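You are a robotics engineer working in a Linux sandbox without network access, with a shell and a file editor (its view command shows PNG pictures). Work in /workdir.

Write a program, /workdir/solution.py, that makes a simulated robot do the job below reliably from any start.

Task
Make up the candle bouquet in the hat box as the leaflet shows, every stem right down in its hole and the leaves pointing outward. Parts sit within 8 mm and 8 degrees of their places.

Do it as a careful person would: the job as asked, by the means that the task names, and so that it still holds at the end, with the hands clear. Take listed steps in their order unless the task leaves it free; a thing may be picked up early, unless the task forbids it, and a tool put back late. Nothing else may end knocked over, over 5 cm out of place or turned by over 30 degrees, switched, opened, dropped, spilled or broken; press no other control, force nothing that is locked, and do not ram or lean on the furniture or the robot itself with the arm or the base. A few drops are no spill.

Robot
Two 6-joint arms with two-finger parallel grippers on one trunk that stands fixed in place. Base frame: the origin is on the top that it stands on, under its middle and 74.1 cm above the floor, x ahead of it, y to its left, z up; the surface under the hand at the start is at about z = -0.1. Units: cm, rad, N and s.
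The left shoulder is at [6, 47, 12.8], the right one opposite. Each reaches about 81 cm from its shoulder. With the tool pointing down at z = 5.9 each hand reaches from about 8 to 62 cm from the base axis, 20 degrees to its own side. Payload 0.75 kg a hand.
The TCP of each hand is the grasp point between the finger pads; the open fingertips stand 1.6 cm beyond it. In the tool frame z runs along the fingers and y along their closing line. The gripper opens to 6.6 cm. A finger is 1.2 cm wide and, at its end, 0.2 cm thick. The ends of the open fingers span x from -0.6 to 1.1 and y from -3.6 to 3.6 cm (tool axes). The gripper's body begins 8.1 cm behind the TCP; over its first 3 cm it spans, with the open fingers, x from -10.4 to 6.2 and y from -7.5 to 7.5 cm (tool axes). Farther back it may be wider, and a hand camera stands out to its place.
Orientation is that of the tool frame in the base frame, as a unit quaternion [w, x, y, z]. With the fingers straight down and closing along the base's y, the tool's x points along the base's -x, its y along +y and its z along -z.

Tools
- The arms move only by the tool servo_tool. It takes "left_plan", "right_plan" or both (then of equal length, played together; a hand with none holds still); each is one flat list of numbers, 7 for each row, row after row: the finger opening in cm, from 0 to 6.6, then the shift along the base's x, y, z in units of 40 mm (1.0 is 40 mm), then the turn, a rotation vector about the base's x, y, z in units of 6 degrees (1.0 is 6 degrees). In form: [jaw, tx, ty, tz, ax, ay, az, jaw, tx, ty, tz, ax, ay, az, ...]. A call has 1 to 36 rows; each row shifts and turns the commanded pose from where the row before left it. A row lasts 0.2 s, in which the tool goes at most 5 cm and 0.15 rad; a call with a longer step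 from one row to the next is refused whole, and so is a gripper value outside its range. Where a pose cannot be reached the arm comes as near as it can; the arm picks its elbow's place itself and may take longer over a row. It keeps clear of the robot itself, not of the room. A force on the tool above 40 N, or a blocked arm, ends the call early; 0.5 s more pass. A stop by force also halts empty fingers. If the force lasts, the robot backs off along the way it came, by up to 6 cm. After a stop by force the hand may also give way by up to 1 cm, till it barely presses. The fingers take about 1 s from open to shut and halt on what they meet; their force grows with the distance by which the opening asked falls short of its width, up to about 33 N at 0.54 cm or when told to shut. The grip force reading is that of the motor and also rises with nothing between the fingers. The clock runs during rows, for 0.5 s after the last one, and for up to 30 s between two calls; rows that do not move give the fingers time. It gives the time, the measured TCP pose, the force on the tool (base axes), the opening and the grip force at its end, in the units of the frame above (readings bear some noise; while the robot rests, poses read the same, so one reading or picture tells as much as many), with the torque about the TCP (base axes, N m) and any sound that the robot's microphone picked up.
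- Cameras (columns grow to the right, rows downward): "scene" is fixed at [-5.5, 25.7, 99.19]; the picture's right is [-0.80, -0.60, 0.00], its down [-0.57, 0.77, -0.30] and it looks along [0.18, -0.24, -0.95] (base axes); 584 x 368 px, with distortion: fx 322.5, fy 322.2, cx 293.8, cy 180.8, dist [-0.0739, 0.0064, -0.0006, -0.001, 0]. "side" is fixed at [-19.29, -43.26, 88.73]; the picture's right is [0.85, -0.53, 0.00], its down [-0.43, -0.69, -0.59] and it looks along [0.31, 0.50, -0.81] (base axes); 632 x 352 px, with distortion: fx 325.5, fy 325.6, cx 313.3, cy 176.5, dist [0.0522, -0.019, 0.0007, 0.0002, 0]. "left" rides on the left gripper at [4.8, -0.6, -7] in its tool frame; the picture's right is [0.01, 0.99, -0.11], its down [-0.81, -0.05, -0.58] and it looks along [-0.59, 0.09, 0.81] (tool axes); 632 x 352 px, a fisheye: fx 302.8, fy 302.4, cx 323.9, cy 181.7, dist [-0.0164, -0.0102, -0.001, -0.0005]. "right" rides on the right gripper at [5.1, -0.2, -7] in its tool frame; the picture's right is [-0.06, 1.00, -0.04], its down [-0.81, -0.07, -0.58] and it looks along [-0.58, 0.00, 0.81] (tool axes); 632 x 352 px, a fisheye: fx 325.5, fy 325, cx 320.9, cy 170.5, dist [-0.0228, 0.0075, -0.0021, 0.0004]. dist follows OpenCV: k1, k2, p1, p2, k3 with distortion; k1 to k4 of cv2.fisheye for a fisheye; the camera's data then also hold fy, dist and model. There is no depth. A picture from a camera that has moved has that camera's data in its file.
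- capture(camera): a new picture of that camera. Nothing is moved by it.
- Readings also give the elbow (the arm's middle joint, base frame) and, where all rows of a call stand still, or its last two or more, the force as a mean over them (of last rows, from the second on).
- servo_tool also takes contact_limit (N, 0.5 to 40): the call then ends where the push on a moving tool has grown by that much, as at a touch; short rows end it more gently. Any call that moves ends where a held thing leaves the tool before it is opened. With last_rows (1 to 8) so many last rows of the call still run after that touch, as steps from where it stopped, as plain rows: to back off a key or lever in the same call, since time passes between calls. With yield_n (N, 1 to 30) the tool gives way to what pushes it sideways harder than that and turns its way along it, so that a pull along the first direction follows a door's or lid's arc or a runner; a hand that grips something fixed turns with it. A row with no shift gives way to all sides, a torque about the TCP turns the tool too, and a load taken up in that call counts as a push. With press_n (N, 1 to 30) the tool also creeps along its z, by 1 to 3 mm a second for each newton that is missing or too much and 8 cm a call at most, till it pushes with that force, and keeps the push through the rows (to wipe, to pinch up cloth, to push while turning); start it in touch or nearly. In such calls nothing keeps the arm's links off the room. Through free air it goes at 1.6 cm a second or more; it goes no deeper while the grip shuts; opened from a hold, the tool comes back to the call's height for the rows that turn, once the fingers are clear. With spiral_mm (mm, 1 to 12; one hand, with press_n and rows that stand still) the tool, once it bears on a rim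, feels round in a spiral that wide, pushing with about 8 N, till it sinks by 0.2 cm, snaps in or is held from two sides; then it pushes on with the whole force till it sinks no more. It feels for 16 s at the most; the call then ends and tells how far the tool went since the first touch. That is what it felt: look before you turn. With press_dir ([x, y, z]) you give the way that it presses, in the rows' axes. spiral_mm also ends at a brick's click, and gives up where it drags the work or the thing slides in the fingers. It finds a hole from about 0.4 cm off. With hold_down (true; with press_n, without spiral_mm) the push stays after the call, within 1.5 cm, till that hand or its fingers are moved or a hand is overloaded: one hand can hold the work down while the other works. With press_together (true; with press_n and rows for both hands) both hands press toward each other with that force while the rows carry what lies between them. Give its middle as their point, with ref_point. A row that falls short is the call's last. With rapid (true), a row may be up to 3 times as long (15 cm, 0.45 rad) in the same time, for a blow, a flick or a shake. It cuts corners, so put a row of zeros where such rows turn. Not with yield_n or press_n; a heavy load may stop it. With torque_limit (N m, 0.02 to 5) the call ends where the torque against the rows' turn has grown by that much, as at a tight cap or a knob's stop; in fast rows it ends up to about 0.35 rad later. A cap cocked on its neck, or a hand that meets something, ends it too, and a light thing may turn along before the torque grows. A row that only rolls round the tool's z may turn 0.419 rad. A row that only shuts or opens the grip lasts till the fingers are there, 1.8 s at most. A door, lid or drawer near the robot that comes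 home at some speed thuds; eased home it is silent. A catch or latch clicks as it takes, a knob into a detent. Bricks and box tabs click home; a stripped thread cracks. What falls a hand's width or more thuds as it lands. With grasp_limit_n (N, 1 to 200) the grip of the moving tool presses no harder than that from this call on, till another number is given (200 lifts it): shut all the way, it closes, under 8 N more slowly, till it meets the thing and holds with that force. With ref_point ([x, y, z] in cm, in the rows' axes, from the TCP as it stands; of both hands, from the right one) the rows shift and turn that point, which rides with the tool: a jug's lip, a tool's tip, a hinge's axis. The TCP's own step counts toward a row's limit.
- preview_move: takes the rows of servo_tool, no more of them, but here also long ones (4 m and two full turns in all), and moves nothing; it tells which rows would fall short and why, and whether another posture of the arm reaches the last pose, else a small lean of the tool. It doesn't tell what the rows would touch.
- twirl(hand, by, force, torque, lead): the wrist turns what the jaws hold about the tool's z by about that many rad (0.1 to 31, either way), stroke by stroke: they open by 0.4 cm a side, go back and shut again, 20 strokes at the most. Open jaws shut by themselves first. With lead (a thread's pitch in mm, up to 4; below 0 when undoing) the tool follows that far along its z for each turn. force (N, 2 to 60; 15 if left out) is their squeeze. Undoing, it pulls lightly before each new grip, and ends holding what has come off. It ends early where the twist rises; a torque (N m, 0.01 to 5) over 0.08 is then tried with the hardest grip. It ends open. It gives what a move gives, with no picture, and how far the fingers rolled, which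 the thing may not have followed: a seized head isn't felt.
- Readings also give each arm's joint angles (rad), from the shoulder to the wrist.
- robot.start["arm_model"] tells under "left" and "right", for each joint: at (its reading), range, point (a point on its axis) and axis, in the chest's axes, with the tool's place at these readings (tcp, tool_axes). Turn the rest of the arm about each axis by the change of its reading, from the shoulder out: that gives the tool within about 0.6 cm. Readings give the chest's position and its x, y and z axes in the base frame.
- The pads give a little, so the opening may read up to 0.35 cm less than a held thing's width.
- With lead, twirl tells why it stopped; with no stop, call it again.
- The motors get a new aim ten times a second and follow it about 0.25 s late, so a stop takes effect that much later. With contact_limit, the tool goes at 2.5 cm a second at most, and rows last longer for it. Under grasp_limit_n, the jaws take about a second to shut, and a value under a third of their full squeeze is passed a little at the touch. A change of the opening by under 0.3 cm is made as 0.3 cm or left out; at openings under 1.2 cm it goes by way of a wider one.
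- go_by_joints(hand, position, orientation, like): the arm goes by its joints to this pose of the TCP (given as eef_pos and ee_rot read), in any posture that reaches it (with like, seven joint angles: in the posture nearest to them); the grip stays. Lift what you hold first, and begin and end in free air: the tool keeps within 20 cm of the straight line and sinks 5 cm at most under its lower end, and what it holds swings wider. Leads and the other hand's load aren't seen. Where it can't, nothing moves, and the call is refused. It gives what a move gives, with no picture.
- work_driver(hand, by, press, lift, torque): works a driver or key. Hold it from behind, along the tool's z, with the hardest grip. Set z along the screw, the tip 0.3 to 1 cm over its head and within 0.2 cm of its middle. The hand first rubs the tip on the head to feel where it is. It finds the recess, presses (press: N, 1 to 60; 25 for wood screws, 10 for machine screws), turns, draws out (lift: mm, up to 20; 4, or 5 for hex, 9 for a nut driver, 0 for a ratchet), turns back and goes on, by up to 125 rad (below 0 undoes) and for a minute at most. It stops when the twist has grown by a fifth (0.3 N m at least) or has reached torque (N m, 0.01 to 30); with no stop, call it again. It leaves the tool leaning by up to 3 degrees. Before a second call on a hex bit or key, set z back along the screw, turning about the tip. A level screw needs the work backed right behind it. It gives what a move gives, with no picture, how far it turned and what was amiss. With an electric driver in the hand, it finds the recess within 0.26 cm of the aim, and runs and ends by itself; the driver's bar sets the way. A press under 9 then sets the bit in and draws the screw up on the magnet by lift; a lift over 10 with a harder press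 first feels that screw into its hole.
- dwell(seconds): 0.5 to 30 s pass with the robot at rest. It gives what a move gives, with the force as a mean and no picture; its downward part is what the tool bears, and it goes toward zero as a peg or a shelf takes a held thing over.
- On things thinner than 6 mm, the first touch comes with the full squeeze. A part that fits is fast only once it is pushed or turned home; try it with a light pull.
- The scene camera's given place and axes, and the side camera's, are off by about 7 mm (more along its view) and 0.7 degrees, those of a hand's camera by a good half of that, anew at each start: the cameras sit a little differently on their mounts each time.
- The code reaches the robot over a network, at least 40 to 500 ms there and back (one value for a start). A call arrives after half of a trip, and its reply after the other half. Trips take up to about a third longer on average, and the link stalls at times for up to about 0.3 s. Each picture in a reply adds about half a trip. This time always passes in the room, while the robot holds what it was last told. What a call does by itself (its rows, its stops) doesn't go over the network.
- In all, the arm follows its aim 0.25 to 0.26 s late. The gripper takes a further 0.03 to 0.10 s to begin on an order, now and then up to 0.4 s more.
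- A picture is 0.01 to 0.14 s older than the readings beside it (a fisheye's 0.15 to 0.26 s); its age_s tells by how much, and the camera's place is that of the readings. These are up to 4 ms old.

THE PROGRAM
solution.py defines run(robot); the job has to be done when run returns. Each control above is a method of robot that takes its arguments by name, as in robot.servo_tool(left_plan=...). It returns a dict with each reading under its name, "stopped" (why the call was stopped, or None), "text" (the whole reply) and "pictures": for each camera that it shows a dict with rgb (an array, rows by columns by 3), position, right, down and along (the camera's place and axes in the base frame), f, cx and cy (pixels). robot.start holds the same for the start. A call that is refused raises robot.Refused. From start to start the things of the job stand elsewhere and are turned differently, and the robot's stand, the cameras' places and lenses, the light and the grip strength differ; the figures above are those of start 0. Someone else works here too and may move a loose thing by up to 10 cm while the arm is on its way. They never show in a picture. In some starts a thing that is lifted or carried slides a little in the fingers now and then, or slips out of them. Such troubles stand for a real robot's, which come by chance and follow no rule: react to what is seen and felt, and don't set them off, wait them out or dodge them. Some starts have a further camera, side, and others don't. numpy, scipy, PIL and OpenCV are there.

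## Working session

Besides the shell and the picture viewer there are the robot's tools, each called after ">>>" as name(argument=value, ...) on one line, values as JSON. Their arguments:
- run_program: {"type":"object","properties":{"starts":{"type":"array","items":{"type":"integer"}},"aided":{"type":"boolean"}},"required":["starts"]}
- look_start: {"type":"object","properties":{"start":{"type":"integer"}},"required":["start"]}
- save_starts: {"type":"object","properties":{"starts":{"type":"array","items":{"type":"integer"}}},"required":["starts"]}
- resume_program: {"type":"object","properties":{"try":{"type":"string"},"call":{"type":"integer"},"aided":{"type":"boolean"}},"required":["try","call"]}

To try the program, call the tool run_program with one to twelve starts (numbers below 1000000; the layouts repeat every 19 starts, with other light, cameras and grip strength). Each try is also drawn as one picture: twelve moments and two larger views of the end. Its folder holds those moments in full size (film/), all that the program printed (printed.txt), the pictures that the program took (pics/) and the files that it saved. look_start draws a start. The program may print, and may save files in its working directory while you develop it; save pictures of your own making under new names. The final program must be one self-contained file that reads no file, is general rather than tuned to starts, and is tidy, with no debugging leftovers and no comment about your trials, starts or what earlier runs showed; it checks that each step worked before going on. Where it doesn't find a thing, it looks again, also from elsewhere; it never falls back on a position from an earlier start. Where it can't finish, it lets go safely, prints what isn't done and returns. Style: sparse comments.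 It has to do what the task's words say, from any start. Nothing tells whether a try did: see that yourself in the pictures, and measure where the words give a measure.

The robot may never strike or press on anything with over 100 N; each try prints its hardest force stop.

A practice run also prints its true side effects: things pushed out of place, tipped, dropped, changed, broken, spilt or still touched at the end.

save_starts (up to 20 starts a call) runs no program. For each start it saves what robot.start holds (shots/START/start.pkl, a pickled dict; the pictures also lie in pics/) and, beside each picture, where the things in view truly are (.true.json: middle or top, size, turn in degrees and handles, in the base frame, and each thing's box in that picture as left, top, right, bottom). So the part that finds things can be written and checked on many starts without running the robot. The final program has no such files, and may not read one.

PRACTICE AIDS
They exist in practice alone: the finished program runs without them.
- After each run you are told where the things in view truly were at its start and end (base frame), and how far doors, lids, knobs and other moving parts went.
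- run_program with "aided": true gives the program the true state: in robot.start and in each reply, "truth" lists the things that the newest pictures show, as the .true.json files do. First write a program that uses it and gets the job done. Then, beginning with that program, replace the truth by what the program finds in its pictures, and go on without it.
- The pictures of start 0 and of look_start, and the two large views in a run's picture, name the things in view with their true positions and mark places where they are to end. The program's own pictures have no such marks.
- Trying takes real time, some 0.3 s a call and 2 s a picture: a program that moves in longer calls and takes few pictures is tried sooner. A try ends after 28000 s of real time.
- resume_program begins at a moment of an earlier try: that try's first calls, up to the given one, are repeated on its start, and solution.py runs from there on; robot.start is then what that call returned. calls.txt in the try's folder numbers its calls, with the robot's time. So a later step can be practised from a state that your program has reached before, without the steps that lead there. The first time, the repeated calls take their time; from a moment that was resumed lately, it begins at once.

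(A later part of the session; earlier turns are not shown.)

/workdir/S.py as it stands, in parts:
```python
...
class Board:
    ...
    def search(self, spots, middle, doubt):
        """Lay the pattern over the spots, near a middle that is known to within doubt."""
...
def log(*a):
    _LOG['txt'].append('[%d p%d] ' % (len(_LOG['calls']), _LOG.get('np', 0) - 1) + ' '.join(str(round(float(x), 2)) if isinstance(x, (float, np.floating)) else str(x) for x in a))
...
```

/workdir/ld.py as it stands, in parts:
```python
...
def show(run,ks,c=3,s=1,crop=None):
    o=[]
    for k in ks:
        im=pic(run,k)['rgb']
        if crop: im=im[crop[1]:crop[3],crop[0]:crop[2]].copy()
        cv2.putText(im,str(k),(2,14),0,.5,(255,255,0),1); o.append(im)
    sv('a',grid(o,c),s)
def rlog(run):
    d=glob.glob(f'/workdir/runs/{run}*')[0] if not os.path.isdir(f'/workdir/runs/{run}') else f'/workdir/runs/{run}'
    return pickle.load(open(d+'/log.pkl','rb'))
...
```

```bash
cd /workdir && sed -n '/MOVE leaf/,/MOVE white/p' runs/029_start3993/log.txt | grep "MOVE\|head\|tip\|depth\|pull\| in " | cut -c1-110 | head -60; python - <<'E'
from ld import *
L=rlog('029_start3993')
ks=[o[1] for o in L['obj'] if o[0]=='tip' and o[2][0]=='leaf']
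show('029_start3993',[k-2 for k in ks]+ks,5,1.4,(220,0,430,300))
E
```

```text
[59 p29] MOVE leaf right slot 1 hole 9 cost 0.29 [  16.     -0.57 -180.  ]
[69 p32]    pull [-0.1  0.6 -3.2]
[75 p34]    head [ 0.26 -0.01  0.88] [ 0.    0.02  0.95 -0.01] 0.83 0.0 0
[75 p34]    tip 0.59 [-0.02  0.05  0.01] [336.52  66.58]
[81 p34]    in 0.6 [ 0.03  0.05 -0.48] [0.6 1.3 3.3]
[82 p34]    in 1.2 [ 0.03 -0.03 -1.14] [0.5 1.2 1.6]
[83 p34]    in 2.0 [ 0.01  0.01 -2.05] [1.2 1.  3.3]
[84 p34]    in 3.4 [ 0.07  0.07 -3.19] [1.4 2.9 6.6]
[85 p35]    head [-0.01  0.   -0.05] [ 0.04 -0.01 -0.07  0.01] 0.94 0.93 1
[85 p35]    depth 3.14 False
[93 p38] MOVE leaf right slot 0 hole 10 cost 10.78 [  26.     19.93 -160.  ]
[103 p41]    pull [-0.4  0.1 -3.6]
[110 p43]    head [-0.9   0.01 -1.77] [-0.14  0.08 -2.16  0.03] 0.61 0.19 0
[110 p43]    tip 0.53 [ 0.78  0.07 -0.48] [338.34  29.99]
[113 p43]    in 0.6 [ 0.03 -0.01 -0.45] [-0.4  0.3  1.3]
[114 p43]    in 1.2 [ 0.02  0.15 -1.2 ] [0.5 0.2 2.2]
[115 p43]    in 2.0 [-0.01 -0.01 -2.16] [-0.2  1.9  2. ]
[116 p43]    in 3.4 [ 0.16 -0.   -3.04] [-2.1  1.3 12.5]
[117 p44]    head [-0.01 -0.   -0.01] [-0.03  0.01  0.    0.03] 0.98 0.97 1
[117 p44]    depth 3.02 False
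[131 p47] MOVE leaf left slot 0 hole 8 cost 0.91 [  16.     -1.78 -180.  ]
[144 p50]    pull [-0.2 -0.5 -3. ]
[150 p52]    head [ 0.21 -0.01  0.75] [ 0.03  0.02  0.8  -0.01] 0.84 0.37 0
[150 p52]    tip 0.74 [ 0.04  0.02 -0.01] [307.53  73.01]
[153 p52]    in 0.6 [ 0.11  0.08 -0.23] [-0.2 -1.9  3.5]
[154 p52]    in 0.6 [ 0.04  0.04 -0.78] [-0.2  2.7  0.5]
[155 p52]    in 1.2 [-0.06  0.13 -1.57] [0.  1.2 0.7]
[156 p52]    in 2.0 [-0.04  0.09 -1.97] [ 1.7 -4.   9.8]
[157 p53]    head [ 0.02 -0.    0.07] [-0.05  0.01  0.09  0.06] 0.96 0.95 1
[157 p53]    depth 2.04 False
[169 p56] MOVE leaf left slot 3 hole 6 cost 3.93 [ 22.   -10.78 170.  ]
[180 p59]    pull [-0.1 -1.  -3.4]
[187 p61]    head [ 0.13 -0.    0.31] [0.1  0.01 0.33 0.  ] 0.89 0.75 0
[187 p61]    tip 0.47 [ 0.02  0.05 -0.01] [308.33  63.85]
[192 p61]    in 0.6 [ 0.04  0.05 -0.87] [ 1.  -6.9  1.6]
[193 p61]    in 1.2 [ 0.07  0.09 -1.04] [ 1.  -2.   1.8]
[194 p61]    in 2.0 [ 0.05  0.07 -2.  ] [ 0.5 -0.8  2. ]
[195 p61]    in 3.4 [-0.02 -0.02 -3.34] [-1.   4.8  5.3]
[196 p62]    head [ 0.02 -0.    0.04] [-0.06  0.02  0.07  0.03] 0.88 0.82 0
[196 p62]    depth 3.34 True
[200 p64] MOVE leaf left slot 1 hole 7 cost 3.16 [ 16.   -14.28 165.  ]
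[212 p67]    pull [-1.7 -0.3 -3.7]
[219 p69]    head [ 0.31 -0.01  1.06] [ 0.06  0.01  1.13 -0.06] 0.72 0.56 0
[219 p69]    tip 0.37 [ 0.45  0.01 -0.15] [308.2   66.34]
[223 p69]    in 0.6 [-0.01  0.06 -0.72] [-0.4  0.2  1.8]
[224 p69]    in 1.2 [ 0.03  0.13 -1.49] [-0.3 -1.7  1.5]
[225 p69]    in 2.0 [ 0.04  0.1  -2.09] [ 0.4 -3.3  6.7]
[226 p69]    in 3.4 [ 0.   -0.04 -3.19] [ 0.7 -3.7  8. ]
[227 p70]    head [ 0.01 -0.    0.01] [-0.04 -0.    0.03  0.02] 0.89 0.87 0
[227 p70]    depth 3.19 True
[231 p72] MOVE white rose right slot 7 hole 0 cost 0.0 [   6. -120. -105.]
```

View /workdir/v/a.png

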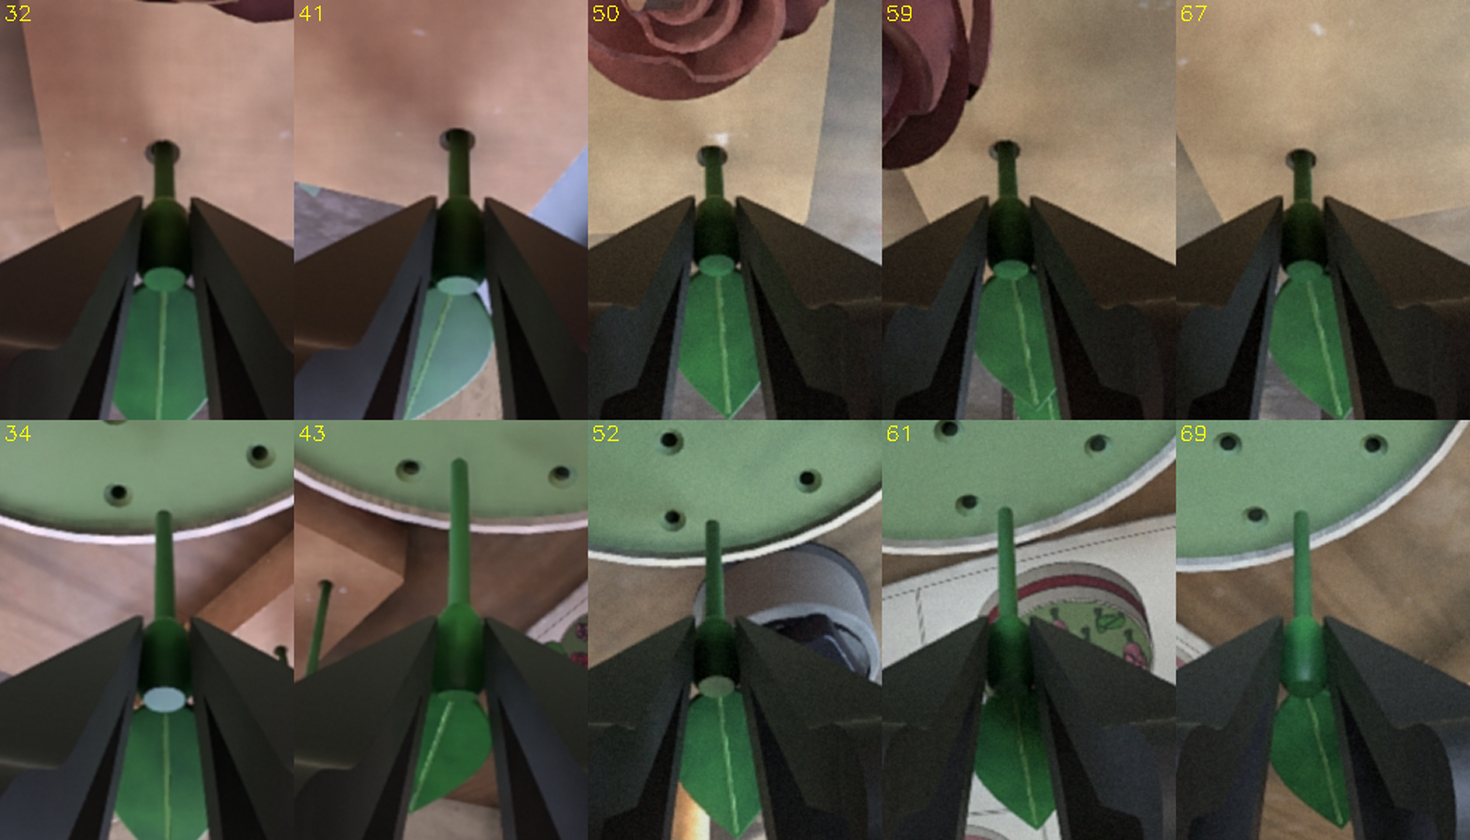

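```bash
cd /workdir && cat > tz.py <<'E'
import re,glob,numpy as np,collections,sys
T=collections.defaultdict(list)
for f in sorted(glob.glob('/workdir/runs/0*/log.txt')):
    r=int(f[14:17])
    if r<int(sys.argv[1]) or r in (18,19,26,27,28): continue
    first=False
    for t in open(f):
        if ' MOVE ' in t:
            kind=t.split('MOVE ')[1][0]; first=True
            a=[float(x) for x in re.search(r'\[([^\]]*)\]$',t.strip())[1].split()]; side=t.split()[4][0]
        m=re.search(r'tip ([-\d.]+) \[([^\]]*)\] \[([^\]]*)\]',t)
        if m and first and kind=='l':
            first=False; d=[float(x) for x in m[2].split()]
            T[(abs(round((a[2]%360)-180)),round(a[0]))].append((d[0],f[14:17]+'_'+f.split('/')[3][9:]+side))
for k in sorted(T):
    v=np.array([x[0] for x in T[k]]); print(k,len(v),'%.2f %.2f'%(v.mean(),v.std()),[x for x in T[k] if abs(x[0])>0.38])
E
python tz.py 15
```

```text
(0, 14) 7 0.03 0.02 []
(0, 16) 160 0.02 0.07 []
(0, 18) 2 0.11 0.06 []
(5, 14) 6 0.10 0.07 []
(5, 16) 26 0.04 0.09 []
(5, 18) 8 0.05 0.05 []
(5, 20) 16 0.01 0.07 []
(5, 22) 3 -0.04 0.04 []
(10, 16) 4 0.03 0.03 []
(10, 18) 5 0.04 0.07 []
(10, 20) 9 0.02 0.09 []
(10, 22) 4 0.04 0.04 []
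(15, 16) 6 0.12 0.15 [(0.45, '029_3993l')]
(15, 20) 3 0.02 0.03 []
(15, 22) 11 0.05 0.14 [(0.46, '025_3014l')]
(15, 24) 8 -0.01 0.09 []
(15, 26) 4 -0.06 0.06 []
(20, 16) 1 -0.05 0.00 []
(20, 20) 3 0.07 0.02 []
(20, 22) 9 0.03 0.08 []
(20, 24) 9 0.02 0.06 []
(20, 26) 6 0.21 0.31 [(0.48, '024_1998r'), (0.78, '029_3993r')]
(20, 28) 9 -0.06 0.06 []
(20, 32) 5 0.00 0.11 []
```

```bash
cd /workdir && cat fin.sh && sh fin.sh; wc solution.py; awk 'length>100' solution.py; grep -n "log(\|keep(\|check(\|open(\|pickle\|print(" solution.py; python -m pyflakes solution.py 2>&1 | head; python - <<'E'
import ast,re,collections
s=open('/workdir/solution.py').read(); t=ast.parse(s)
names=collections.Counter(re.findall(r'[A-Za-z_]\w*',s))
defs=[n.name for n in ast.walk(t) if isinstance(n,(ast.FunctionDef,ast.ClassDef))]+[n.id for n in ast.walk(t) if isinstance(n,ast.Name) and isinstance(n.ctx,ast.Store)]+[n.attr for n in ast.walk(t) if isinstance(n,ast.Attribute) and isinstance(n.ctx,ast.Store)]
print('once:',sorted({d for d in defs if names[d]<2}))
for f in ast.walk(t):
    if isinstance(f,ast.FunctionDef):
        st={n.id for n in ast.walk(f) if isinstance(n,ast.Name) and isinstance(n.ctx,ast.Store)}|{a.arg for a in f.args.args}; ld={n.id for n in ast.walk(f) if isinstance(n,ast.Name) and isinstance(n.ctx,ast.Load)}
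        u=st-ld-{'_','self'}
        if u: print(f.name,u)
E
grep -n "#" solution.py | grep -v -- "-----"
```

```text
cd /workdir && cat src/a_core.py src/b_box.py src/c_arm.py src/d_plan.py src/e_job.py | grep -v '^ *\(log\|keep\|check\)(' > final.py && python -c "import final" && cp final.py solution.py
 1396  7520 62355 solution.py
206:    log = np.log(rgb + 6)
316:        white = np.log(blur(view.rgb.min(2), 0.7) + 10)
406:    light = np.log(view.rgb.sum(2) + 30)
457:        light = np.log(view.rgb.sum(2) + 30)
508:    coloured = np.maximum(*(darkness(weight * np.log(red + blue) - np.log(green))
510:    plain = darkness(np.log(red + blue))
1317:                print("A %s has fallen out of the fingers." % kind.name)
1328:            print("A %s isn't to be seen in its hole." % kind.name)
1354:                    print("Not done: a leaf doesn't point outward.")
1385:            print("Not done: the bouquet lacks %s." % ", ".join(missing))
1387:            print("Every stem is in its hole.")
1395:        print("Stopped: %s." % trouble)
python3.13: No module named pyflakes
once: ['run']
31:CEILING = 19.0  # above every flower
39:    head: tuple  # (height, radius) from the bottom up
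40:    crown: tuple  # (height, radius) of the head's top face
43:    grip_point: tuple  # where that height lies in the tool frame
45:    lean: float  # the hand's lean at which its camera sees the tip best
507:    # Colour shows the stem against any ground, but fades toward the tip, which mirrors the foam.
556:        self.error = np.zeros(12)  # joint offsets, then the camera's shift and turn on its mount
561:        self.tip = None  # of the held stem, in the tool frame
589:        # The place is read more finely than the joints are.
826:    blade: float = 0.0  # a leaf's direction against its rack
836:    take_side: float  # the camera's side against the rack
837:    put_side: float  # and against the box
838:    beside: float = -1.3  # how far beside its hole the tip was last looked at
839:    view: View = None  # the latest picture of the stem in the fingers
840:    lost: bool = False  # whether it may have slid there unseen
897:                # The blade is frail, so it has to point out between the fingers.
903:                # From outside the bouquet the camera sees the hole past the other flowers.
1093:        # The outer holes look alike every 36 degrees; the stems in them don't.
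1166:            # A long stem's tip shows better against wood than against foam.
1193:            # A flower's tip is faint: far from where it should be, it has to show there twice.
1219:            # The tip stands on the top, which tells how far from the camera it is.
```

>>> run_program(starts=[51300,62321,73155,84006,95009,106411,117054,128266,139117,150103,161512,172915])

```text
start 51300: the program ran to its end; ended at 1062 s after 554 calls; force stops 0; side effects: none; picture: runs/030_start51300/film.png
truly, at the start (base frame, cm): hat box middle [19.3, 0.1, 3.3], turned -95.0 degrees; wax leaf middle [2.5, 25.4, 5.0], turned -180.0 degrees; wax leaf middle [2.5, 17.4, 5.0], turned -180.0 degrees; wax leaf middle [9.5, 25.4, 5.0], turned -180.0 degrees; wax leaf middle [0.7, -21.7, 5.0], turned 175.0 degrees; wax leaf middle [0.0, -29.7, 5.0], turned 175.0 degrees; stem rosebud middle [11.6, 17.4, 5.9], turned 60.0 degrees; stem rosebud middle [18.6, 25.4, 6.0], turned 101.0 degrees; stem rosebud middle [9.7, -22.4, 6.0], turned -169.0 degrees; stem rosebud middle [8.9, -30.4, 5.9], turned -143.0 degrees; stem rosebud middle [16.7, -23.2, 6.0], turned -63.0 degrees; stem rose middle [23.9, -23.7, 7.0], turned 86.0 degrees; stem rose middle [25.6, 25.7, 7.1], turned 143.0 degrees; stem rose middle [25.5, 17.6, 7.1], turned -164.0 degrees; stem rose middle [15.8, -31.1, 7.0], turned -111.0 degrees; stem rose middle [22.9, -31.9, 7.0], turned -58.0 degrees
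truly, at the end (base frame, cm): hat box middle [19.2, 0.0, 3.3], turned -96.0 degrees; wax leaf middle [29.5, -1.0, 7.2], turned -7.0 degrees; wax leaf middle [10.2, -5.2, 7.2], turned -150.0 degrees; wax leaf middle [11.4, 6.9, 7.2], turned 141.0 degrees; wax leaf middle [21.3, -10.1, 7.2], turned -81.0 degrees; wax leaf middle [23.3, 9.6, 7.2], turned 69.0 degrees; stem rosebud middle [17.4, 8.0, 8.2], turned 58.0 degrees; stem rosebud middle [26.3, 4.2, 8.2], turned 13.0 degrees; stem rosebud middle [25.2, -5.3, 8.2], turned -145.0 degrees; stem rosebud middle [15.9, -7.5, 8.2], turned 49.0 degrees; stem rosebud middle [11.0, 0.8, 8.2], turned -140.0 degrees; stem rose middle [24.2, -0.4, 9.3], turned -154.0 degrees; stem rose middle [21.2, 4.7, 9.3], turned 76.0 degrees; stem rose middle [15.2, 3.6, 9.3], turned -146.0 degrees; stem rose middle [14.9, -2.6, 9.3], turned 15.0 degrees; stem rose middle [20.5, -5.1, 9.3], turned -100.0 degrees
Every stem is in its hole.

start 62321: the program ran to its end; ended at 843 s after 564 calls; force stops 0; side effects: none; picture: runs/030_start62321/film.png
truly, at the start (base frame, cm): hat box middle [18.9, 4.3, 3.2], turned -84.0 degrees; wax leaf middle [1.5, 29.6, 4.8], turned -175.0 degrees; wax leaf middle [2.1, 21.6, 4.8], turned -175.0 degrees; wax leaf middle [8.5, 30.1, 4.8], turned -175.0 degrees; wax leaf middle [0.3, -25.2, 4.8], turned -166.0 degrees; wax leaf middle [2.2, -33.0, 4.8], turned -166.0 degrees; stem rosebud middle [11.3, 22.4, 5.8], turned 99.0 degrees; stem rosebud middle [17.6, 31.0, 5.8], turned 135.0 degrees; stem rosebud middle [9.1, -23.0, 5.8], turned -175.0 degrees; stem rosebud middle [11.1, -30.9, 5.8], turned -61.0 degrees; stem rosebud middle [16.0, -21.4, 5.8],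 turned -44.0 degrees; stem rose middle [18.3, 23.0, 6.9], turned 76.0 degrees; stem rose middle [24.5, 31.6, 6.9], turned 157.0 degrees; stem rose middle [25.4, 23.4, 6.9], turned -126.0 degrees; stem rose middle [17.7, -29.3, 6.9], turned -94.0 degrees; stem rose middle [24.7, -27.5, 6.9], turned -44.0 degrees
truly, at the end (base frame, cm): hat box middle [18.8, 4.2, 3.2], turned -84.0 degrees; wax leaf middle [21.1, 14.4, 7.1], turned 74.0 degrees; wax leaf middle [9.8, 9.4, 7.1], turned 152.0 degrees; wax leaf middle [23.0, -5.3, 7.1], turned -66.0 degrees; wax leaf middle [11.1, -2.7, 7.1], turned -139.0 degrees; wax leaf middle [29.1, 5.3, 7.1], turned 6.0 degrees; stem rosebud middle [25.0, 9.6, 8.0], turned 28.0 degrees; stem rosebud middle [15.6, 11.5, 8.0], turned -11.0 degrees; stem rosebud middle [17.1, -3.8, 8.0], turned -123.0 degrees; stem rosebud middle [25.9, 0.1, 8.0], turned -135.0 degrees; stem rosebud middle [10.9, 3.3, 8.0], turned -112.0 degrees; stem rose middle [14.3, 7.0, 9.1], turned 87.0 degrees; stem rose middle [19.8, 9.4, 9.1], turned 141.0 degrees; stem rose middle [23.8, 4.7, 9.1], turned 113.0 degrees; stem rose middle [15.0, 0.9, 9.1], turned 144.0 degrees; stem rose middle [20.9, -0.4, 9.1], turned 27.0 degrees
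Every stem is in its hole.

start 73155: the program ran to its end; ended at 1033 s after 568 calls; force stops 0; side effects: none; picture: runs/030_start73155/film.png
truly, at the start (base frame, cm): hat box middle [18.4, 2.4, 3.0], turned -81.0 degrees; wax leaf middle [-0.2, 25.1, 4.7], turned -167.0 degrees; wax leaf middle [1.6, 17.3, 4.7], turned -167.0 degrees; wax leaf middle [6.7, 26.7, 4.7], turned -167.0 degrees; wax leaf middle [7.2, -24.0, 4.7], turned -173.0 degrees; wax leaf middle [8.1, -32.0, 4.7], turned -173.0 degrees; stem rosebud middle [10.4, 19.3, 5.7], turned 63.0 degrees; stem rosebud middle [15.5, 28.9, 5.7], turned 165.0 degrees; stem rosebud middle [16.2, -22.8, 5.7], turned -170.0 degrees; stem rosebud middle [17.3, -30.9, 5.7], turned -104.0 degrees; stem rosebud middle [23.2, -22.3, 5.6], turned -41.0 degrees; stem rose middle [17.3, 20.9, 6.7], turned 79.0 degrees; stem rose middle [22.4, 30.1, 6.7], turned -175.0 degrees; stem rose middle [24.0, 22.6, 6.7], turned -151.0 degrees; stem rose middle [24.0, -30.2, 6.8], turned -104.0 degrees; stem rose middle [31.2, -29.4, 6.8], turned -51.0 degrees
truly, at the end (base frame, cm): hat box middle [18.4, 2.4, 3.0], turned -81.0 degrees; wax leaf middle [20.1, 12.6, 6.9], turned 80.0 degrees; wax leaf middle [9.1, 7.1, 6.9], turned 153.0 degrees; wax leaf middle [23.1, -6.9, 6.9], turned -62.0 degrees; wax leaf middle [10.9, -4.9, 6.9], turned -137.0 degrees; wax leaf middle [28.6, 3.9, 6.9], turned 8.0 degrees; stem rosebud middle [24.0, 8.0, 7.9], turned 3.0 degrees; stem rosebud middle [14.7, 9.7, 7.9], turned 58.0 degrees; stem rosebud middle [10.3, 1.1, 7.9], turned 132.0 degrees; stem rosebud middle [25.4, -1.4, 7.9], turned -135.0 degrees; stem rosebud middle [17.1, -5.8,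 7.9], turned -13.0 degrees; stem rose middle [13.8, 4.7, 9.0], turned 113.0 degrees; stem rose middle [23.4, 3.0, 9.0], turned -2.0 degrees; stem rose middle [19.2, 7.7, 9.0], turned 142.0 degrees; stem rose middle [14.6, -1.2, 9.0], turned -95.0 degrees; stem rose middle [20.7, -2.5, 9.0], turned 28.0 degrees
Every stem is in its hole.

start 84006: the program ran to its end; ended at 969 s after 611 calls; force stops 0; side effects: none; picture: runs/030_start84006/film.png
truly, at the start (base frame, cm): hat box middle [19.1, -1.5, 3.1], turned -87.0 degrees; wax leaf middle [-3.7, 26.6, 4.7], turned -172.0 degrees; wax leaf middle [-2.6, 18.6, 4.7], turned -171.0 degrees; wax leaf middle [3.2, 27.6, 4.7], turned -172.0 degrees; wax leaf middle [-0.1, -23.0, 4.7], turned -170.0 degrees; wax leaf middle [1.2, -30.9, 4.7], turned -170.0 degrees; stem rosebud middle [6.3, 20.0, 5.7], turned 98.0 degrees; stem rosebud middle [12.2, 28.8, 5.7], turned -173.0 degrees; stem rosebud middle [8.7, -21.4, 5.7], turned -132.0 degrees; stem rosebud middle [10.3, -29.3, 5.7], turned -101.0 degrees; stem rosebud middle [15.7, -20.4, 5.7], turned -48.0 degrees; stem rose middle [13.4, 21.1, 6.8], turned 98.0 degrees; stem rose middle [19.2, 30.1, 6.8], turned 165.0 degrees; stem rose middle [20.2, 22.0, 6.8], turned -156.0 degrees; stem rose middle [17.0, -28.2, 6.8], turned -98.0 degrees; stem rose middle [23.9, -27.1, 6.8], turned -48.0 degrees
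truly, at the end (base frame, cm): hat box middle [19.1, -1.6, 3.1], turned -87.0 degrees; wax leaf middle [21.8, 8.4, 6.9], turned 76.0 degrees; wax leaf middle [10.4, 4.2, 6.9], turned 145.0 degrees; wax leaf middle [29.4, -1.0, 6.9], turned 5.0 degrees; wax leaf middle [10.9, -8.0, 6.9], turned -144.0 degrees; wax leaf middle [22.6, -11.4, 6.9], turned -71.0 degrees; stem rosebud middle [16.2, 5.9, 7.9], turned 113.0 degrees; stem rosebud middle [25.4, 3.6, 7.9], turned -27.0 degrees; stem rosebud middle [25.7, -6.1, 7.9], turned -71.0 degrees; stem rosebud middle [16.8, -9.4, 7.9], turned 59.0 degrees; stem rosebud middle [10.9, -2.0, 7.9], turned -115.0 degrees; stem rose middle [14.7, 1.4, 9.0], turned 132.0 degrees; stem rose middle [24.3, -1.3, 9.0], turned 143.0 degrees; stem rose middle [20.5, 3.6, 9.0], turned 136.0 degrees; stem rose middle [14.9, -5.0, 9.0], turned -10.0 degrees; stem rose middle [20.9, -6.6, 9.0], turned 23.0 degrees
Every stem is in its hole.

start 95009: the program ran to its end; ended at 860 s after 558 calls; force stops 0; side effects: none; picture: runs/030_start95009/film.png
truly, at the start (base frame, cm): hat box middle [16.2, -4.6, 2.4], turned -97.0 degrees; wax leaf middle [1.1, 26.1, 4.1], turned -179.0 degrees; wax leaf middle [1.2, 18.1, 4.1], turned -179.0 degrees; wax leaf middle [8.1, 26.2, 4.1], turned -179.0 degrees; wax leaf middle [-0.6, -21.5, 4.1], turned 178.0 degrees; wax leaf middle [-0.9, -29.5, 4.1], turned 178.0 degrees; stem rosebud middle [10.4, 18.3, 5.0], turned 86.0 degrees; stem rosebud middle [17.2, 26.2, 5.0], turned 144.0 degrees; stem rosebud middle [8.4, -21.8, 5.0], turned 159.0 degrees; stem rosebud middle [8.1, -29.7, 5.0], turned -113.0 degrees; stem rosebud middle [15.4, -22.0, 5.0],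 turned -60.0 degrees; stem rose middle [17.2, 18.3, 6.1], turned 91.0 degrees; stem rose middle [24.3, 26.4, 6.1], turned 144.0 degrees; stem rose middle [24.2, 18.4, 6.1], turned -163.0 degrees; stem rose middle [15.1, -29.9, 6.1], turned -113.0 degrees; stem rose middle [22.2, -30.2, 6.1], turned -60.0 degrees
truly, at the end (base frame, cm): hat box middle [16.1, -4.5, 2.4], turned -98.0 degrees; wax leaf middle [8.5, 2.6, 6.3], turned 138.0 degrees; wax leaf middle [6.9, -9.4, 6.3], turned -152.0 degrees; wax leaf middle [20.6, 4.8, 6.3], turned 64.0 degrees; wax leaf middle [26.3, -6.0, 6.3], turned -9.0 degrees; wax leaf middle [17.9, -14.8, 6.3], turned -79.0 degrees; stem rosebud middle [14.6, 3.5, 7.2], turned 83.0 degrees; stem rosebud middle [23.3, -0.7, 7.2], turned 97.0 degrees; stem rosebud middle [22.0, -10.1, 7.2], turned -151.0 degrees; stem rosebud middle [12.6, -11.7, 7.2], turned 28.0 degrees; stem rosebud middle [8.1, -3.5, 7.2], turned -142.0 degrees; stem rose middle [12.2, -0.9, 8.3], turned 121.0 degrees; stem rose middle [21.4, -5.1, 8.3], turned 46.0 degrees; stem rose middle [18.3, 0.3, 8.3], turned 125.0 degrees; stem rose middle [17.0, -9.5, 8.3], turned 81.0 degrees; stem rose middle [11.4, -7.1, 8.3], turned -45.0 degrees
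Every stem is in its hole.

start 106411: the program ran to its end; ended at 951 s after 570 calls; force stops 0; side effects: none; picture: runs/030_start106411/film.png
truly, at the start (base frame, cm): hat box middle [20.1, 0.0, 3.3], turned -74.0 degrees; wax leaf middle [-0.4, 28.8, 4.9], turned -176.0 degrees; wax leaf middle [0.1, 20.9, 4.9], turned -176.0 degrees; wax leaf middle [6.6, 29.3, 4.9], turned -176.0 degrees; wax leaf middle [2.0, -23.5, 4.9], turned -170.0 degrees; wax leaf middle [3.4, -31.4, 4.9], turned -170.0 degrees; stem rosebud middle [9.3, 21.5, 5.9], turned 82.0 degrees; stem rosebud middle [15.6, 29.7, 5.9], turned 175.0 degrees; stem rosebud middle [10.9, -21.9, 5.9], turned -176.0 degrees; stem rosebud middle [12.2, -29.7, 5.9], turned -65.0 degrees; stem rosebud middle [17.8, -20.9, 5.9], turned -55.0 degrees; stem rose middle [16.3, 21.9, 7.0], turned 78.0 degrees; stem rose middle [22.7, 30.4, 7.0], turned 147.0 degrees; stem rose middle [23.0, 22.4, 7.0], turned -140.0 degrees; stem rose middle [19.1, -28.5, 7.0], turned -75.0 degrees; stem rose middle [26.0, -27.6, 7.0], turned -52.0 degrees
truly, at the end (base frame, cm): hat box middle [20.0, -0.2, 3.3], turned -73.0 degrees; wax leaf middle [13.7, -8.4, 7.1], turned -127.0 degrees; wax leaf middle [30.0, 2.7, 7.1], turned 15.0 degrees; wax leaf middle [25.8, -8.8, 7.1], turned -57.0 degrees; wax leaf middle [10.2, 3.2, 7.1], turned 164.0 degrees; wax leaf middle [20.3, 10.2, 7.1], turned 89.0 degrees; stem rosebud middle [15.4, 6.4, 8.1], turned 113.0 degrees; stem rosebud middle [24.9, 6.2, 8.1], turned -31.0 degrees; stem rosebud middle [12.3, -2.4, 8.1], turned 100.0 degrees; stem rosebud middle [19.8, -8.4, 8.1], turned 103.0 degrees; stem rosebud middle [27.7, -2.9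, 8.1], turned 35.0 degrees; stem rose middle [15.2, 1.7, 9.2], turned 130.0 degrees; stem rose middle [25.1, 1.4, 9.2], turned -35.0 degrees; stem rose middle [20.0, 5.1, 9.2], turned 168.0 degrees; stem rose middle [23.1, -4.6, 9.2], turned 100.0 degrees; stem rose middle [16.7, -4.4, 9.2], turned -40.0 degrees
Every stem is in its hole.

start 117054: the program ran to its end; ended at 850 s after 544 calls; force stops 0; side effects: none; picture: runs/030_start117054/film.png
truly, at the start (base frame, cm): hat box middle [18.3, -1.8, 2.6], turned -78.0 degrees; wax leaf middle [1.6, 27.5, 4.3], turned -175.0 degrees; wax leaf middle [2.3, 19.5, 4.3], turned -175.0 degrees; wax leaf middle [8.5, 28.1, 4.3], turned -175.0 degrees; wax leaf middle [5.8, -18.6, 4.3], turned 177.0 degrees; wax leaf middle [5.4, -26.6, 4.3], turned 177.0 degrees; stem rosebud middle [11.4, 20.4, 5.2], turned 70.0 degrees; stem rosebud middle [17.6, 28.8, 5.2], turned 148.0 degrees; stem rosebud middle [14.9, -19.0, 5.2], turned -167.0 degrees; stem rosebud middle [14.4, -27.1, 5.2], turned -111.0 degrees; stem rosebud middle [21.8, -19.6, 5.2], turned -53.0 degrees; stem rose middle [18.4, 21.0, 6.3], turned 95.0 degrees; stem rose middle [24.6, 29.6, 6.3], turned 148.0 degrees; stem rose middle [25.2, 21.6, 6.3], turned -163.0 degrees; stem rose middle [21.3, -27.4, 6.3], turned -131.0 degrees; stem rose middle [28.4, -27.9, 6.3], turned -61.0 degrees
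truly, at the end (base frame, cm): hat box middle [18.3, -1.8, 2.6], turned -79.0 degrees; wax leaf middle [23.5, -10.8, 6.5], turned -59.0 degrees; wax leaf middle [28.5, 0.2, 6.5], turned 12.0 degrees; wax leaf middle [8.8, 2.5, 6.5], turned 156.0 degrees; wax leaf middle [11.3, -9.5, 6.5], turned -131.0 degrees; wax leaf middle [19.4, 8.5, 6.5], turned 86.0 degrees; stem rosebud middle [14.3, 5.4, 7.4], turned 97.0 degrees; stem rosebud middle [23.7, 4.2, 7.4], turned 155.0 degrees; stem rosebud middle [10.2, -3.5, 7.4], turned 142.0 degrees; stem rosebud middle [25.6, -5.2, 7.4], turned -117.0 degrees; stem rosebud middle [17.3, -10.0, 7.4], turned -22.0 degrees; stem rose middle [18.9, 3.2, 8.5], turned 39.0 degrees; stem rose middle [23.5, -0.8, 8.5], turned 20.0 degrees; stem rose middle [13.4, 0.4, 8.5], turned -132.0 degrees; stem rose middle [14.8, -5.8, 8.5], turned -125.0 degrees; stem rose middle [20.9, -6.5, 8.5], turned 16.0 degrees
Every stem is in its hole.

start 128266: the program ran to its end; ended at 1300 s after 685 calls; force stops 0; side effects: none; picture: runs/030_start128266/film.png
truly, at the start (base frame, cm): hat box middle [19.9, -1.0, 2.8], turned -103.0 degrees; wax leaf middle [5.6, 26.6, 4.4], turned 180.0 degrees; wax leaf middle [5.6, 18.6, 4.4], turned 180.0 degrees; wax leaf middle [12.6, 26.6, 4.4], turned 180.0 degrees; wax leaf middle [-0.8, -18.2, 4.4], turned 174.0 degrees; wax leaf middle [-1.7, -26.1, 4.4], turned 175.0 degrees; stem rosebud middle [14.8, 18.7, 5.4], turned 82.0 degrees; stem rosebud middle [21.7, 26.5, 5.4], turned 143.0 degrees; stem rosebud middle [8.2, -19.1, 5.4], turned -170.0 degrees; stem rosebud middle [7.3, -27.1, 5.4], turned -117.0 degrees; stem rosebud middle [15.1, -20.0, 5.4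], turned -64.0 degrees; stem rose middle [21.6, 18.6, 6.5], turned 90.0 degrees; stem rose middle [28.8, 26.6, 6.5], turned 143.0 degrees; stem rose middle [28.6, 18.6, 6.5], turned -165.0 degrees; stem rose middle [14.2, -27.8, 6.5], turned -135.0 degrees; stem rose middle [21.2, -28.8, 6.5], turned -64.0 degrees
truly, at the end (base frame, cm): hat box middle [19.8, -1.1, 2.8], turned -103.0 degrees; wax leaf middle [25.1, 7.8, 6.6], turned 60.0 degrees; wax leaf middle [10.2, -5.0, 6.6], turned -159.0 degrees; wax leaf middle [12.9, 6.7, 6.6], turned 133.0 degrees; wax leaf middle [29.9, -3.4, 6.6], turned -12.0 degrees; wax leaf middle [20.6, -11.5, 6.6], turned -86.0 degrees; stem rosebud middle [19.1, 7.0, 7.6], turned 73.0 degrees; stem rosebud middle [27.3, 2.1, 7.6], turned 45.0 degrees; stem rosebud middle [25.0, -7.4, 7.6], turned -123.0 degrees; stem rosebud middle [12.0, 0.8, 7.6], turned 31.0 degrees; stem rosebud middle [15.6, -8.0, 7.6], turned -75.0 degrees; stem rose middle [16.3, 3.0, 8.7], turned 86.0 degrees; stem rose middle [14.9, -3.2, 8.7], turned -145.0 degrees; stem rose middle [22.6, 3.5, 8.7], turned 119.0 degrees; stem rose middle [20.2, -6.3, 8.7], turned 102.0 degrees; stem rose middle [25.0, -2.3, 8.7], turned 3.0 degrees
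Not done: the bouquet lacks white rose.

start 139117: the program ran to its end; ended at 954 s after 552 calls; force stops 0; side effects: none; picture: runs/030_start139117/film.png
truly, at the start (base frame, cm): hat box middle [20.4, -0.2, 2.6], turned -92.0 degrees; wax leaf middle [-1.0, 23.7, 4.3], turned -180.0 degrees; wax leaf middle [-0.9, 15.7, 4.3], turned -180.0 degrees; wax leaf middle [6.0, 23.8, 4.3], turned -180.0 degrees; wax leaf middle [-0.3, -23.2, 4.3], turned -177.0 degrees; wax leaf middle [0.0, -31.2, 4.3], turned -177.0 degrees; stem rosebud middle [8.3, 15.8, 5.2], turned 64.0 degrees; stem rosebud middle [15.2, 24.0, 5.2], turned 122.0 degrees; stem rosebud middle [8.6, -22.7, 5.2], turned -141.0 degrees; stem rosebud middle [9.0, -30.8, 5.2], turned -108.0 degrees; stem rosebud middle [15.7, -22.5, 5.2], turned -55.0 degrees; stem rose middle [22.5, -22.1, 6.3], turned 76.0 degrees; stem rose middle [22.2, 24.1, 6.3], turned 143.0 degrees; stem rose middle [22.1, 16.0, 6.3], turned -151.0 degrees; stem rose middle [16.0, -30.4, 6.3], turned -108.0 degrees; stem rose middle [23.0, -30.2, 6.3], turned -55.0 degrees
truly, at the end (base frame, cm): hat box middle [20.3, -0.2, 2.6], turned -93.0 degrees; wax leaf middle [11.6, -5.8, 6.5], turned -147.0 degrees; wax leaf middle [12.2, 6.3, 6.5], turned 141.0 degrees; wax leaf middle [30.7, -0.6, 6.5], turned -1.0 degrees; wax leaf middle [23.0, -10.2, 6.5], turned -78.0 degrees; wax leaf middle [24.0, 9.5, 6.5], turned 68.0 degrees; stem rosebud middle [18.1, 7.8, 7.4], turned 79.0 degrees; stem rosebud middle [27.0, 4.3, 7.4], turned 35.0 degrees; stem rosebud middle [26.7, -5.3, 7.4], turned -48.0 degrees; stem rosebud middle [17.5, -7.6, 7.4], turned 92.0 degrees; stem rosebud middle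 [12.1, 0.2, 7.4], turned -120.0 degrees; stem rose middle [25.5, -0.3, 8.5], turned -154.0 degrees; stem rose middle [22.1, 4.8, 8.5], turned 92.0 degrees; stem rose middle [16.1, 3.2, 8.5], turned -131.0 degrees; stem rose middle [15.8, -3.0, 8.5], turned 28.0 degrees; stem rose middle [21.7, -5.3, 8.5], turned 2.0 degrees
Every stem is in its hole.

start 150103: the program ran to its end; ended at 929 s after 570 calls; force stops 0; side effects: none; picture: runs/030_start150103/film.png
truly, at the start (base frame, cm): hat box middle [18.5, -6.0, 3.1], turned -89.0 degrees; wax leaf middle [-2.7, 27.0, 4.7], turned -169.0 degrees; wax leaf middle [-1.2, 19.1, 4.7], turned -169.0 degrees; wax leaf middle [4.1, 28.3, 4.7], turned -169.0 degrees; wax leaf middle [-0.5, -23.3, 4.7], turned 179.0 degrees; wax leaf middle [-0.6, -31.3, 4.7], turned 179.0 degrees; stem rosebud middle [7.6, 20.9, 5.7], turned 101.0 degrees; stem rosebud middle [13.1, 30.1, 5.7], turned 154.0 degrees; stem rosebud middle [8.6, -23.6, 5.7], turned 159.0 degrees; stem rosebud middle [8.6, -31.5, 5.7], turned -112.0 degrees; stem rosebud middle [15.6, -23.7, 5.7], turned -53.0 degrees; stem rose middle [14.7, 22.3, 6.8], turned 89.0 degrees; stem rose middle [20.0, 31.5, 6.8], turned 174.0 degrees; stem rose middle [21.3, 23.6, 6.8], turned -170.0 degrees; stem rose middle [15.4, -31.6, 6.8], turned -112.0 degrees; stem rose middle [22.4, -31.8, 6.8], turned -59.0 degrees
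truly, at the end (base frame, cm): hat box middle [18.5, -5.9, 3.1], turned -89.0 degrees; wax leaf middle [21.6, 4.0, 6.9], turned 73.0 degrees; wax leaf middle [10.0, 0.0, 6.9], turned 146.0 degrees; wax leaf middle [28.8, -5.9, 6.9], turned 0.0 degrees; wax leaf middle [10.1, -12.1, 6.9], turned -144.0 degrees; wax leaf middle [21.8, -15.8, 6.9], turned -71.0 degrees; stem rosebud middle [15.8, 1.7, 7.9], turned 124.0 degrees; stem rosebud middle [24.9, -1.1, 7.9], turned -135.0 degrees; stem rosebud middle [25.0, -10.6, 7.9], turned -81.0 degrees; stem rosebud middle [16.1, -13.8, 7.9], turned 81.0 degrees; stem rosebud middle [10.2, -6.0, 7.9], turned -132.0 degrees; stem rose middle [14.1, -2.8, 9.0], turned 131.0 degrees; stem rose middle [23.8, -5.8, 9.0], turned -167.0 degrees; stem rose middle [20.0, -0.8, 9.0], turned 116.0 degrees; stem rose middle [20.1, -10.8, 9.0], turned 92.0 degrees; stem rose middle [14.2, -9.1, 9.0], turned -166.0 degrees
Every stem is in its hole.

start 161512: the program ran to its end; ended at 940 s after 596 calls; force stops 0; side effects: none; picture: runs/030_start161512/film.png
truly, at the start (base frame, cm): hat box middle [17.1, 4.5, 2.6], turned -82.0 degrees; wax leaf middle [-4.4, 29.2, 4.3], turned -175.0 degrees; wax leaf middle [-3.7, 21.2, 4.3], turned -175.0 degrees; wax leaf middle [2.6, 29.8, 4.3], turned -175.0 degrees; wax leaf middle [-1.5, -22.4, 4.3], turned -177.0 degrees; wax leaf middle [-1.2, -30.4, 4.3], turned -178.0 degrees; stem rosebud middle [5.5, 22.1, 5.2], turned 83.0 degrees; stem rosebud middle [11.7, 30.7, 5.2], turned 148.0 degrees; stem rosebud middle [7.5, -22.0, 5.2], turned -146.0 degrees; stem rosebud middle [7.7, -30.1, 5.2], turned -135.0 degrees; stem rosebud middle [14.7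, -21.9, 5.2], turned -28.0 degrees; stem rose middle [12.5, 22.7, 6.3], turned 113.0 degrees; stem rose middle [18.7, 31.4, 6.3], turned 148.0 degrees; stem rose middle [19.3, 23.4, 6.3], turned -159.0 degrees; stem rose middle [14.7, -29.9, 6.3], turned -109.0 degrees; stem rose middle [21.8, -29.9, 6.3], turned -54.0 degrees
truly, at the end (base frame, cm): hat box middle [17.1, 4.6, 2.6], turned -82.0 degrees; wax leaf middle [21.5, -4.8, 6.5], turned -66.0 degrees; wax leaf middle [7.8, 9.3, 6.5], turned 156.0 degrees; wax leaf middle [18.9, 14.8, 6.5], turned 78.0 degrees; wax leaf middle [9.5, -2.6, 6.5], turned -137.0 degrees; wax leaf middle [27.4, 5.9, 6.5], turned 6.0 degrees; stem rosebud middle [22.8, 10.1, 7.4], turned 31.0 degrees; stem rosebud middle [13.4, 11.8, 7.4], turned 5.0 degrees; stem rosebud middle [15.5, -3.5, 7.4], turned -158.0 degrees; stem rosebud middle [24.3, 0.7, 7.4], turned 136.0 degrees; stem rosebud middle [9.0, 3.3, 7.4], turned -98.0 degrees; stem rose middle [17.9, 9.6, 8.5], turned 53.0 degrees; stem rose middle [12.6, 6.9, 8.5], turned 25.0 degrees; stem rose middle [22.3, 5.1, 8.5], turned 84.0 degrees; stem rose middle [19.2, -0.1, 8.5], turned 97.0 degrees; stem rose middle [13.5, 1.0, 8.5], turned 2.0 degrees
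Every stem is in its hole.

start 172915: the program ran to its end; ended at 860 s after 564 calls; force stops 0; side effects: none; picture: runs/030_start172915/film.png
truly, at the start (base frame, cm): hat box middle [21.4, 3.4, 2.8], turned -80.0 degrees; wax leaf middle [-0.1, 28.9, 4.4], turned -165.0 degrees; wax leaf middle [1.9, 21.2, 4.4], turned -165.0 degrees; wax leaf middle [6.7, 30.7, 4.4], turned -165.0 degrees; wax leaf middle [3.4, -20.6, 4.4], turned -172.0 degrees; wax leaf middle [4.6, -28.5, 4.4], turned -172.0 degrees; stem rosebud middle [10.8, 23.6, 5.4], turned 105.0 degrees; stem rosebud middle [15.5, 33.1, 5.4], turned 158.0 degrees; stem rosebud middle [12.6, -19.4, 5.4], turned -114.0 degrees; stem rosebud middle [13.4, -27.2, 5.4], turned -125.0 degrees; stem rosebud middle [19.3, -18.4, 5.4], turned -50.0 degrees; stem rose middle [17.4, 25.3, 6.5], turned 75.0 degrees; stem rose middle [22.2, 34.9, 6.5], turned 158.0 degrees; stem rose middle [24.4, 26.9, 6.5], turned 174.0 degrees; stem rose middle [20.4, -26.2, 6.5], turned -103.0 degrees; stem rose middle [27.4, -25.4, 6.5], turned -50.0 degrees
truly, at the end (base frame, cm): hat box middle [21.3, 3.4, 2.8], turned -80.0 degrees; wax leaf middle [22.7, 13.7, 6.6], turned 82.0 degrees; wax leaf middle [12.0, 8.0, 6.6], turned 151.0 degrees; wax leaf middle [31.5, 5.1, 6.6], turned 8.0 degrees; wax leaf middle [14.1, -4.1, 6.6], turned -134.0 degrees; wax leaf middle [26.3, -5.7, 6.6], turned -61.0 degrees; stem rosebud middle [26.9, 9.2, 7.6], turned 1.0 degrees; stem rosebud middle [17.5, 10.4, 7.6], turned -52.0 degrees; stem rosebud middle [13.2, 1.9, 7.6], turned 174.0 degrees; stem rosebud middle [20.2, -4.5, 7.6], turned 158.0 degrees; stem rosebud middle [28.7, -0.2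, 7.6], turned 36.0 degrees; stem rose middle [22.0, 8.7, 8.7], turned -5.0 degrees; stem rose middle [16.8, 5.6, 8.7], turned 12.0 degrees; stem rose middle [26.3, 4.3, 8.7], turned 51.0 degrees; stem rose middle [17.6, -0.5, 8.7], turned -110.0 degrees; stem rose middle [23.9, -1.3, 8.7], turned 30.0 degrees
Every stem is in its hole.
```

```bash
cd /workdir; ls runs/030_start128266; cat runs/030_start128266/printed.txt; tail -n 140 runs/030_start128266/calls.txt | cut -c1-150; ls runs/030_start128266/pics | wc -l
```

```text
calls.txt
film
film.png
pics
printed.txt
solution.py
Not done: the bouquet lacks white rose.
546 1039.6 s capture
547 1042.8 s servo_tool
548 1045.9 s servo_tool
549 1046.3 s capture
550 1048.2 s servo_tool
551 1050.1 s servo_tool
552 1052.3 s servo_tool
553 1052.8 s capture
554 1054.4 s servo_tool
555 1055.7 s servo_tool
556 1058.5 s servo_tool
557 1058.9 s capture
558 1061.7 s servo_tool
559 1064.1 s servo_tool
560 1069.8 s servo_tool
561 1070.3 s capture
562 1072.5 s servo_tool
563 1074.9 s servo_tool
564 1075.3 s capture
565 1077.5 s servo_tool
566 1078.9 s servo_tool
567 1080.2 s servo_tool
568 1082.4 s servo_tool
569 1083.8 s servo_tool
570 1085.1 s servo_tool
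571 1086.5 s servo_tool
572 1088.2 s servo_tool
573 1088.7 s capture
574 1091.6 s servo_tool
575 1094.0 s servo_tool
576 1094.4 s capture
577 1096.9 s servo_tool
578 1101.7 s servo_tool
579 1104.5 s servo_tool
580 1104.9 s capture
581 1106.7 s servo_tool
582 1108.7 s servo_tool
583 1111.1 s servo_tool
584 1111.5 s capture
585 1114.3 s servo_tool
586 1114.8 s capture
587 1117.6 s servo_tool
588 1120.0 s servo_tool
589 1121.5 s servo_tool
590 1122.0 s capture
591 1124.2 s servo_tool
592 1126.6 s servo_tool
593 1127.0 s capture
594 1129.4 s servo_tool
595 1130.8 s servo_tool
596 1132.5 s servo_tool
597 1133.9 s servo_tool
598 1135.2 s servo_tool
599 1137.0 s servo_tool
600 1137.4 s capture
601 1140.4 s servo_tool
602 1142.7 s servo_tool
603 1143.2 s capture
604 1145.3 s servo_tool
605 1148.1 s servo_tool
606 1148.5 s capture
607 1150.4 s servo_tool
608 1152.4 s servo_tool
609 1154.8 s servo_tool
610 1155.2 s capture
611 1156.8 s servo_tool
612 1158.2 s servo_tool
613 1159.5 s servo_tool
614 1160.9 s servo_tool
615 1163.5 s servo_tool
616 1163.9 s capture
617 1166.7 s servo_tool
618 1169.1 s servo_tool
619 1172.6 s servo_tool
620 1173.1 s capture
621 1175.3 s servo_tool
622 1177.7 s servo_tool
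623 1178.1 s capture
624 1180.7 s servo_tool
625 1182.1 s servo_tool
626 1183.4 s servo_tool
627 1184.8 s servo_tool
628 1186.2 s servo_tool
629 1187.5 s servo_tool
630 1189.5 s servo_tool
631 1190.8 s servo_tool
632 1192.2 s servo_tool
633 1193.9 s servo_tool
634 1194.3 s capture
635 1196.4 s servo_tool
636 1198.8 s servo_tool
637 1199.2 s capture
638 1201.0 s servo_tool
639 1205.6 s servo_tool
640 1206.0 s capture
641 1207.9 s servo_tool
642 1209.8 s servo_tool
643 1212.2 s servo_tool
644 1212.6 s capture
645 1215.7 s servo_tool
646 1216.1 s capture
647 1218.9 s servo_tool
648 1221.2 s servo_tool
649 1229.4 s servo_tool
650 1233.4 s servo_tool
651 1233.8 s capture
652 1236.1 s servo_tool
653 1239.0 s servo_tool
654 1239.4 s capture
655 1241.8 s servo_tool
656 1243.8 s servo_tool
657 1245.2 s servo_tool
658 1246.5 s servo_tool
659 1248.3 s servo_tool
660 1248.7 s capture
661 1250.8 s servo_tool
662 1253.2 s servo_tool
663 1253.6 s capture
664 1255.2 s servo_tool
665 1259.9 s servo_tool
666 1260.4 s capture
667 1263.6 s servo_tool
668 1264.0 s capture
669 1267.2 s servo_tool
670 1267.7 s capture
671 1270.8 s servo_tool
672 1271.2 s capture
673 1274.2 s servo_tool
674 1274.7 s capture
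675 1277.7 s servo_tool
676 1278.1 s capture
677 1281.1 s servo_tool
678 1281.6 s capture
679 1284.5 s servo_tool
680 1285.0 s capture
681 1288.0 s servo_tool
682 1288.4 s capture
683 1291.4 s servo_tool
684 1291.9 s capture
685 1299.9 s servo_tool
372
```

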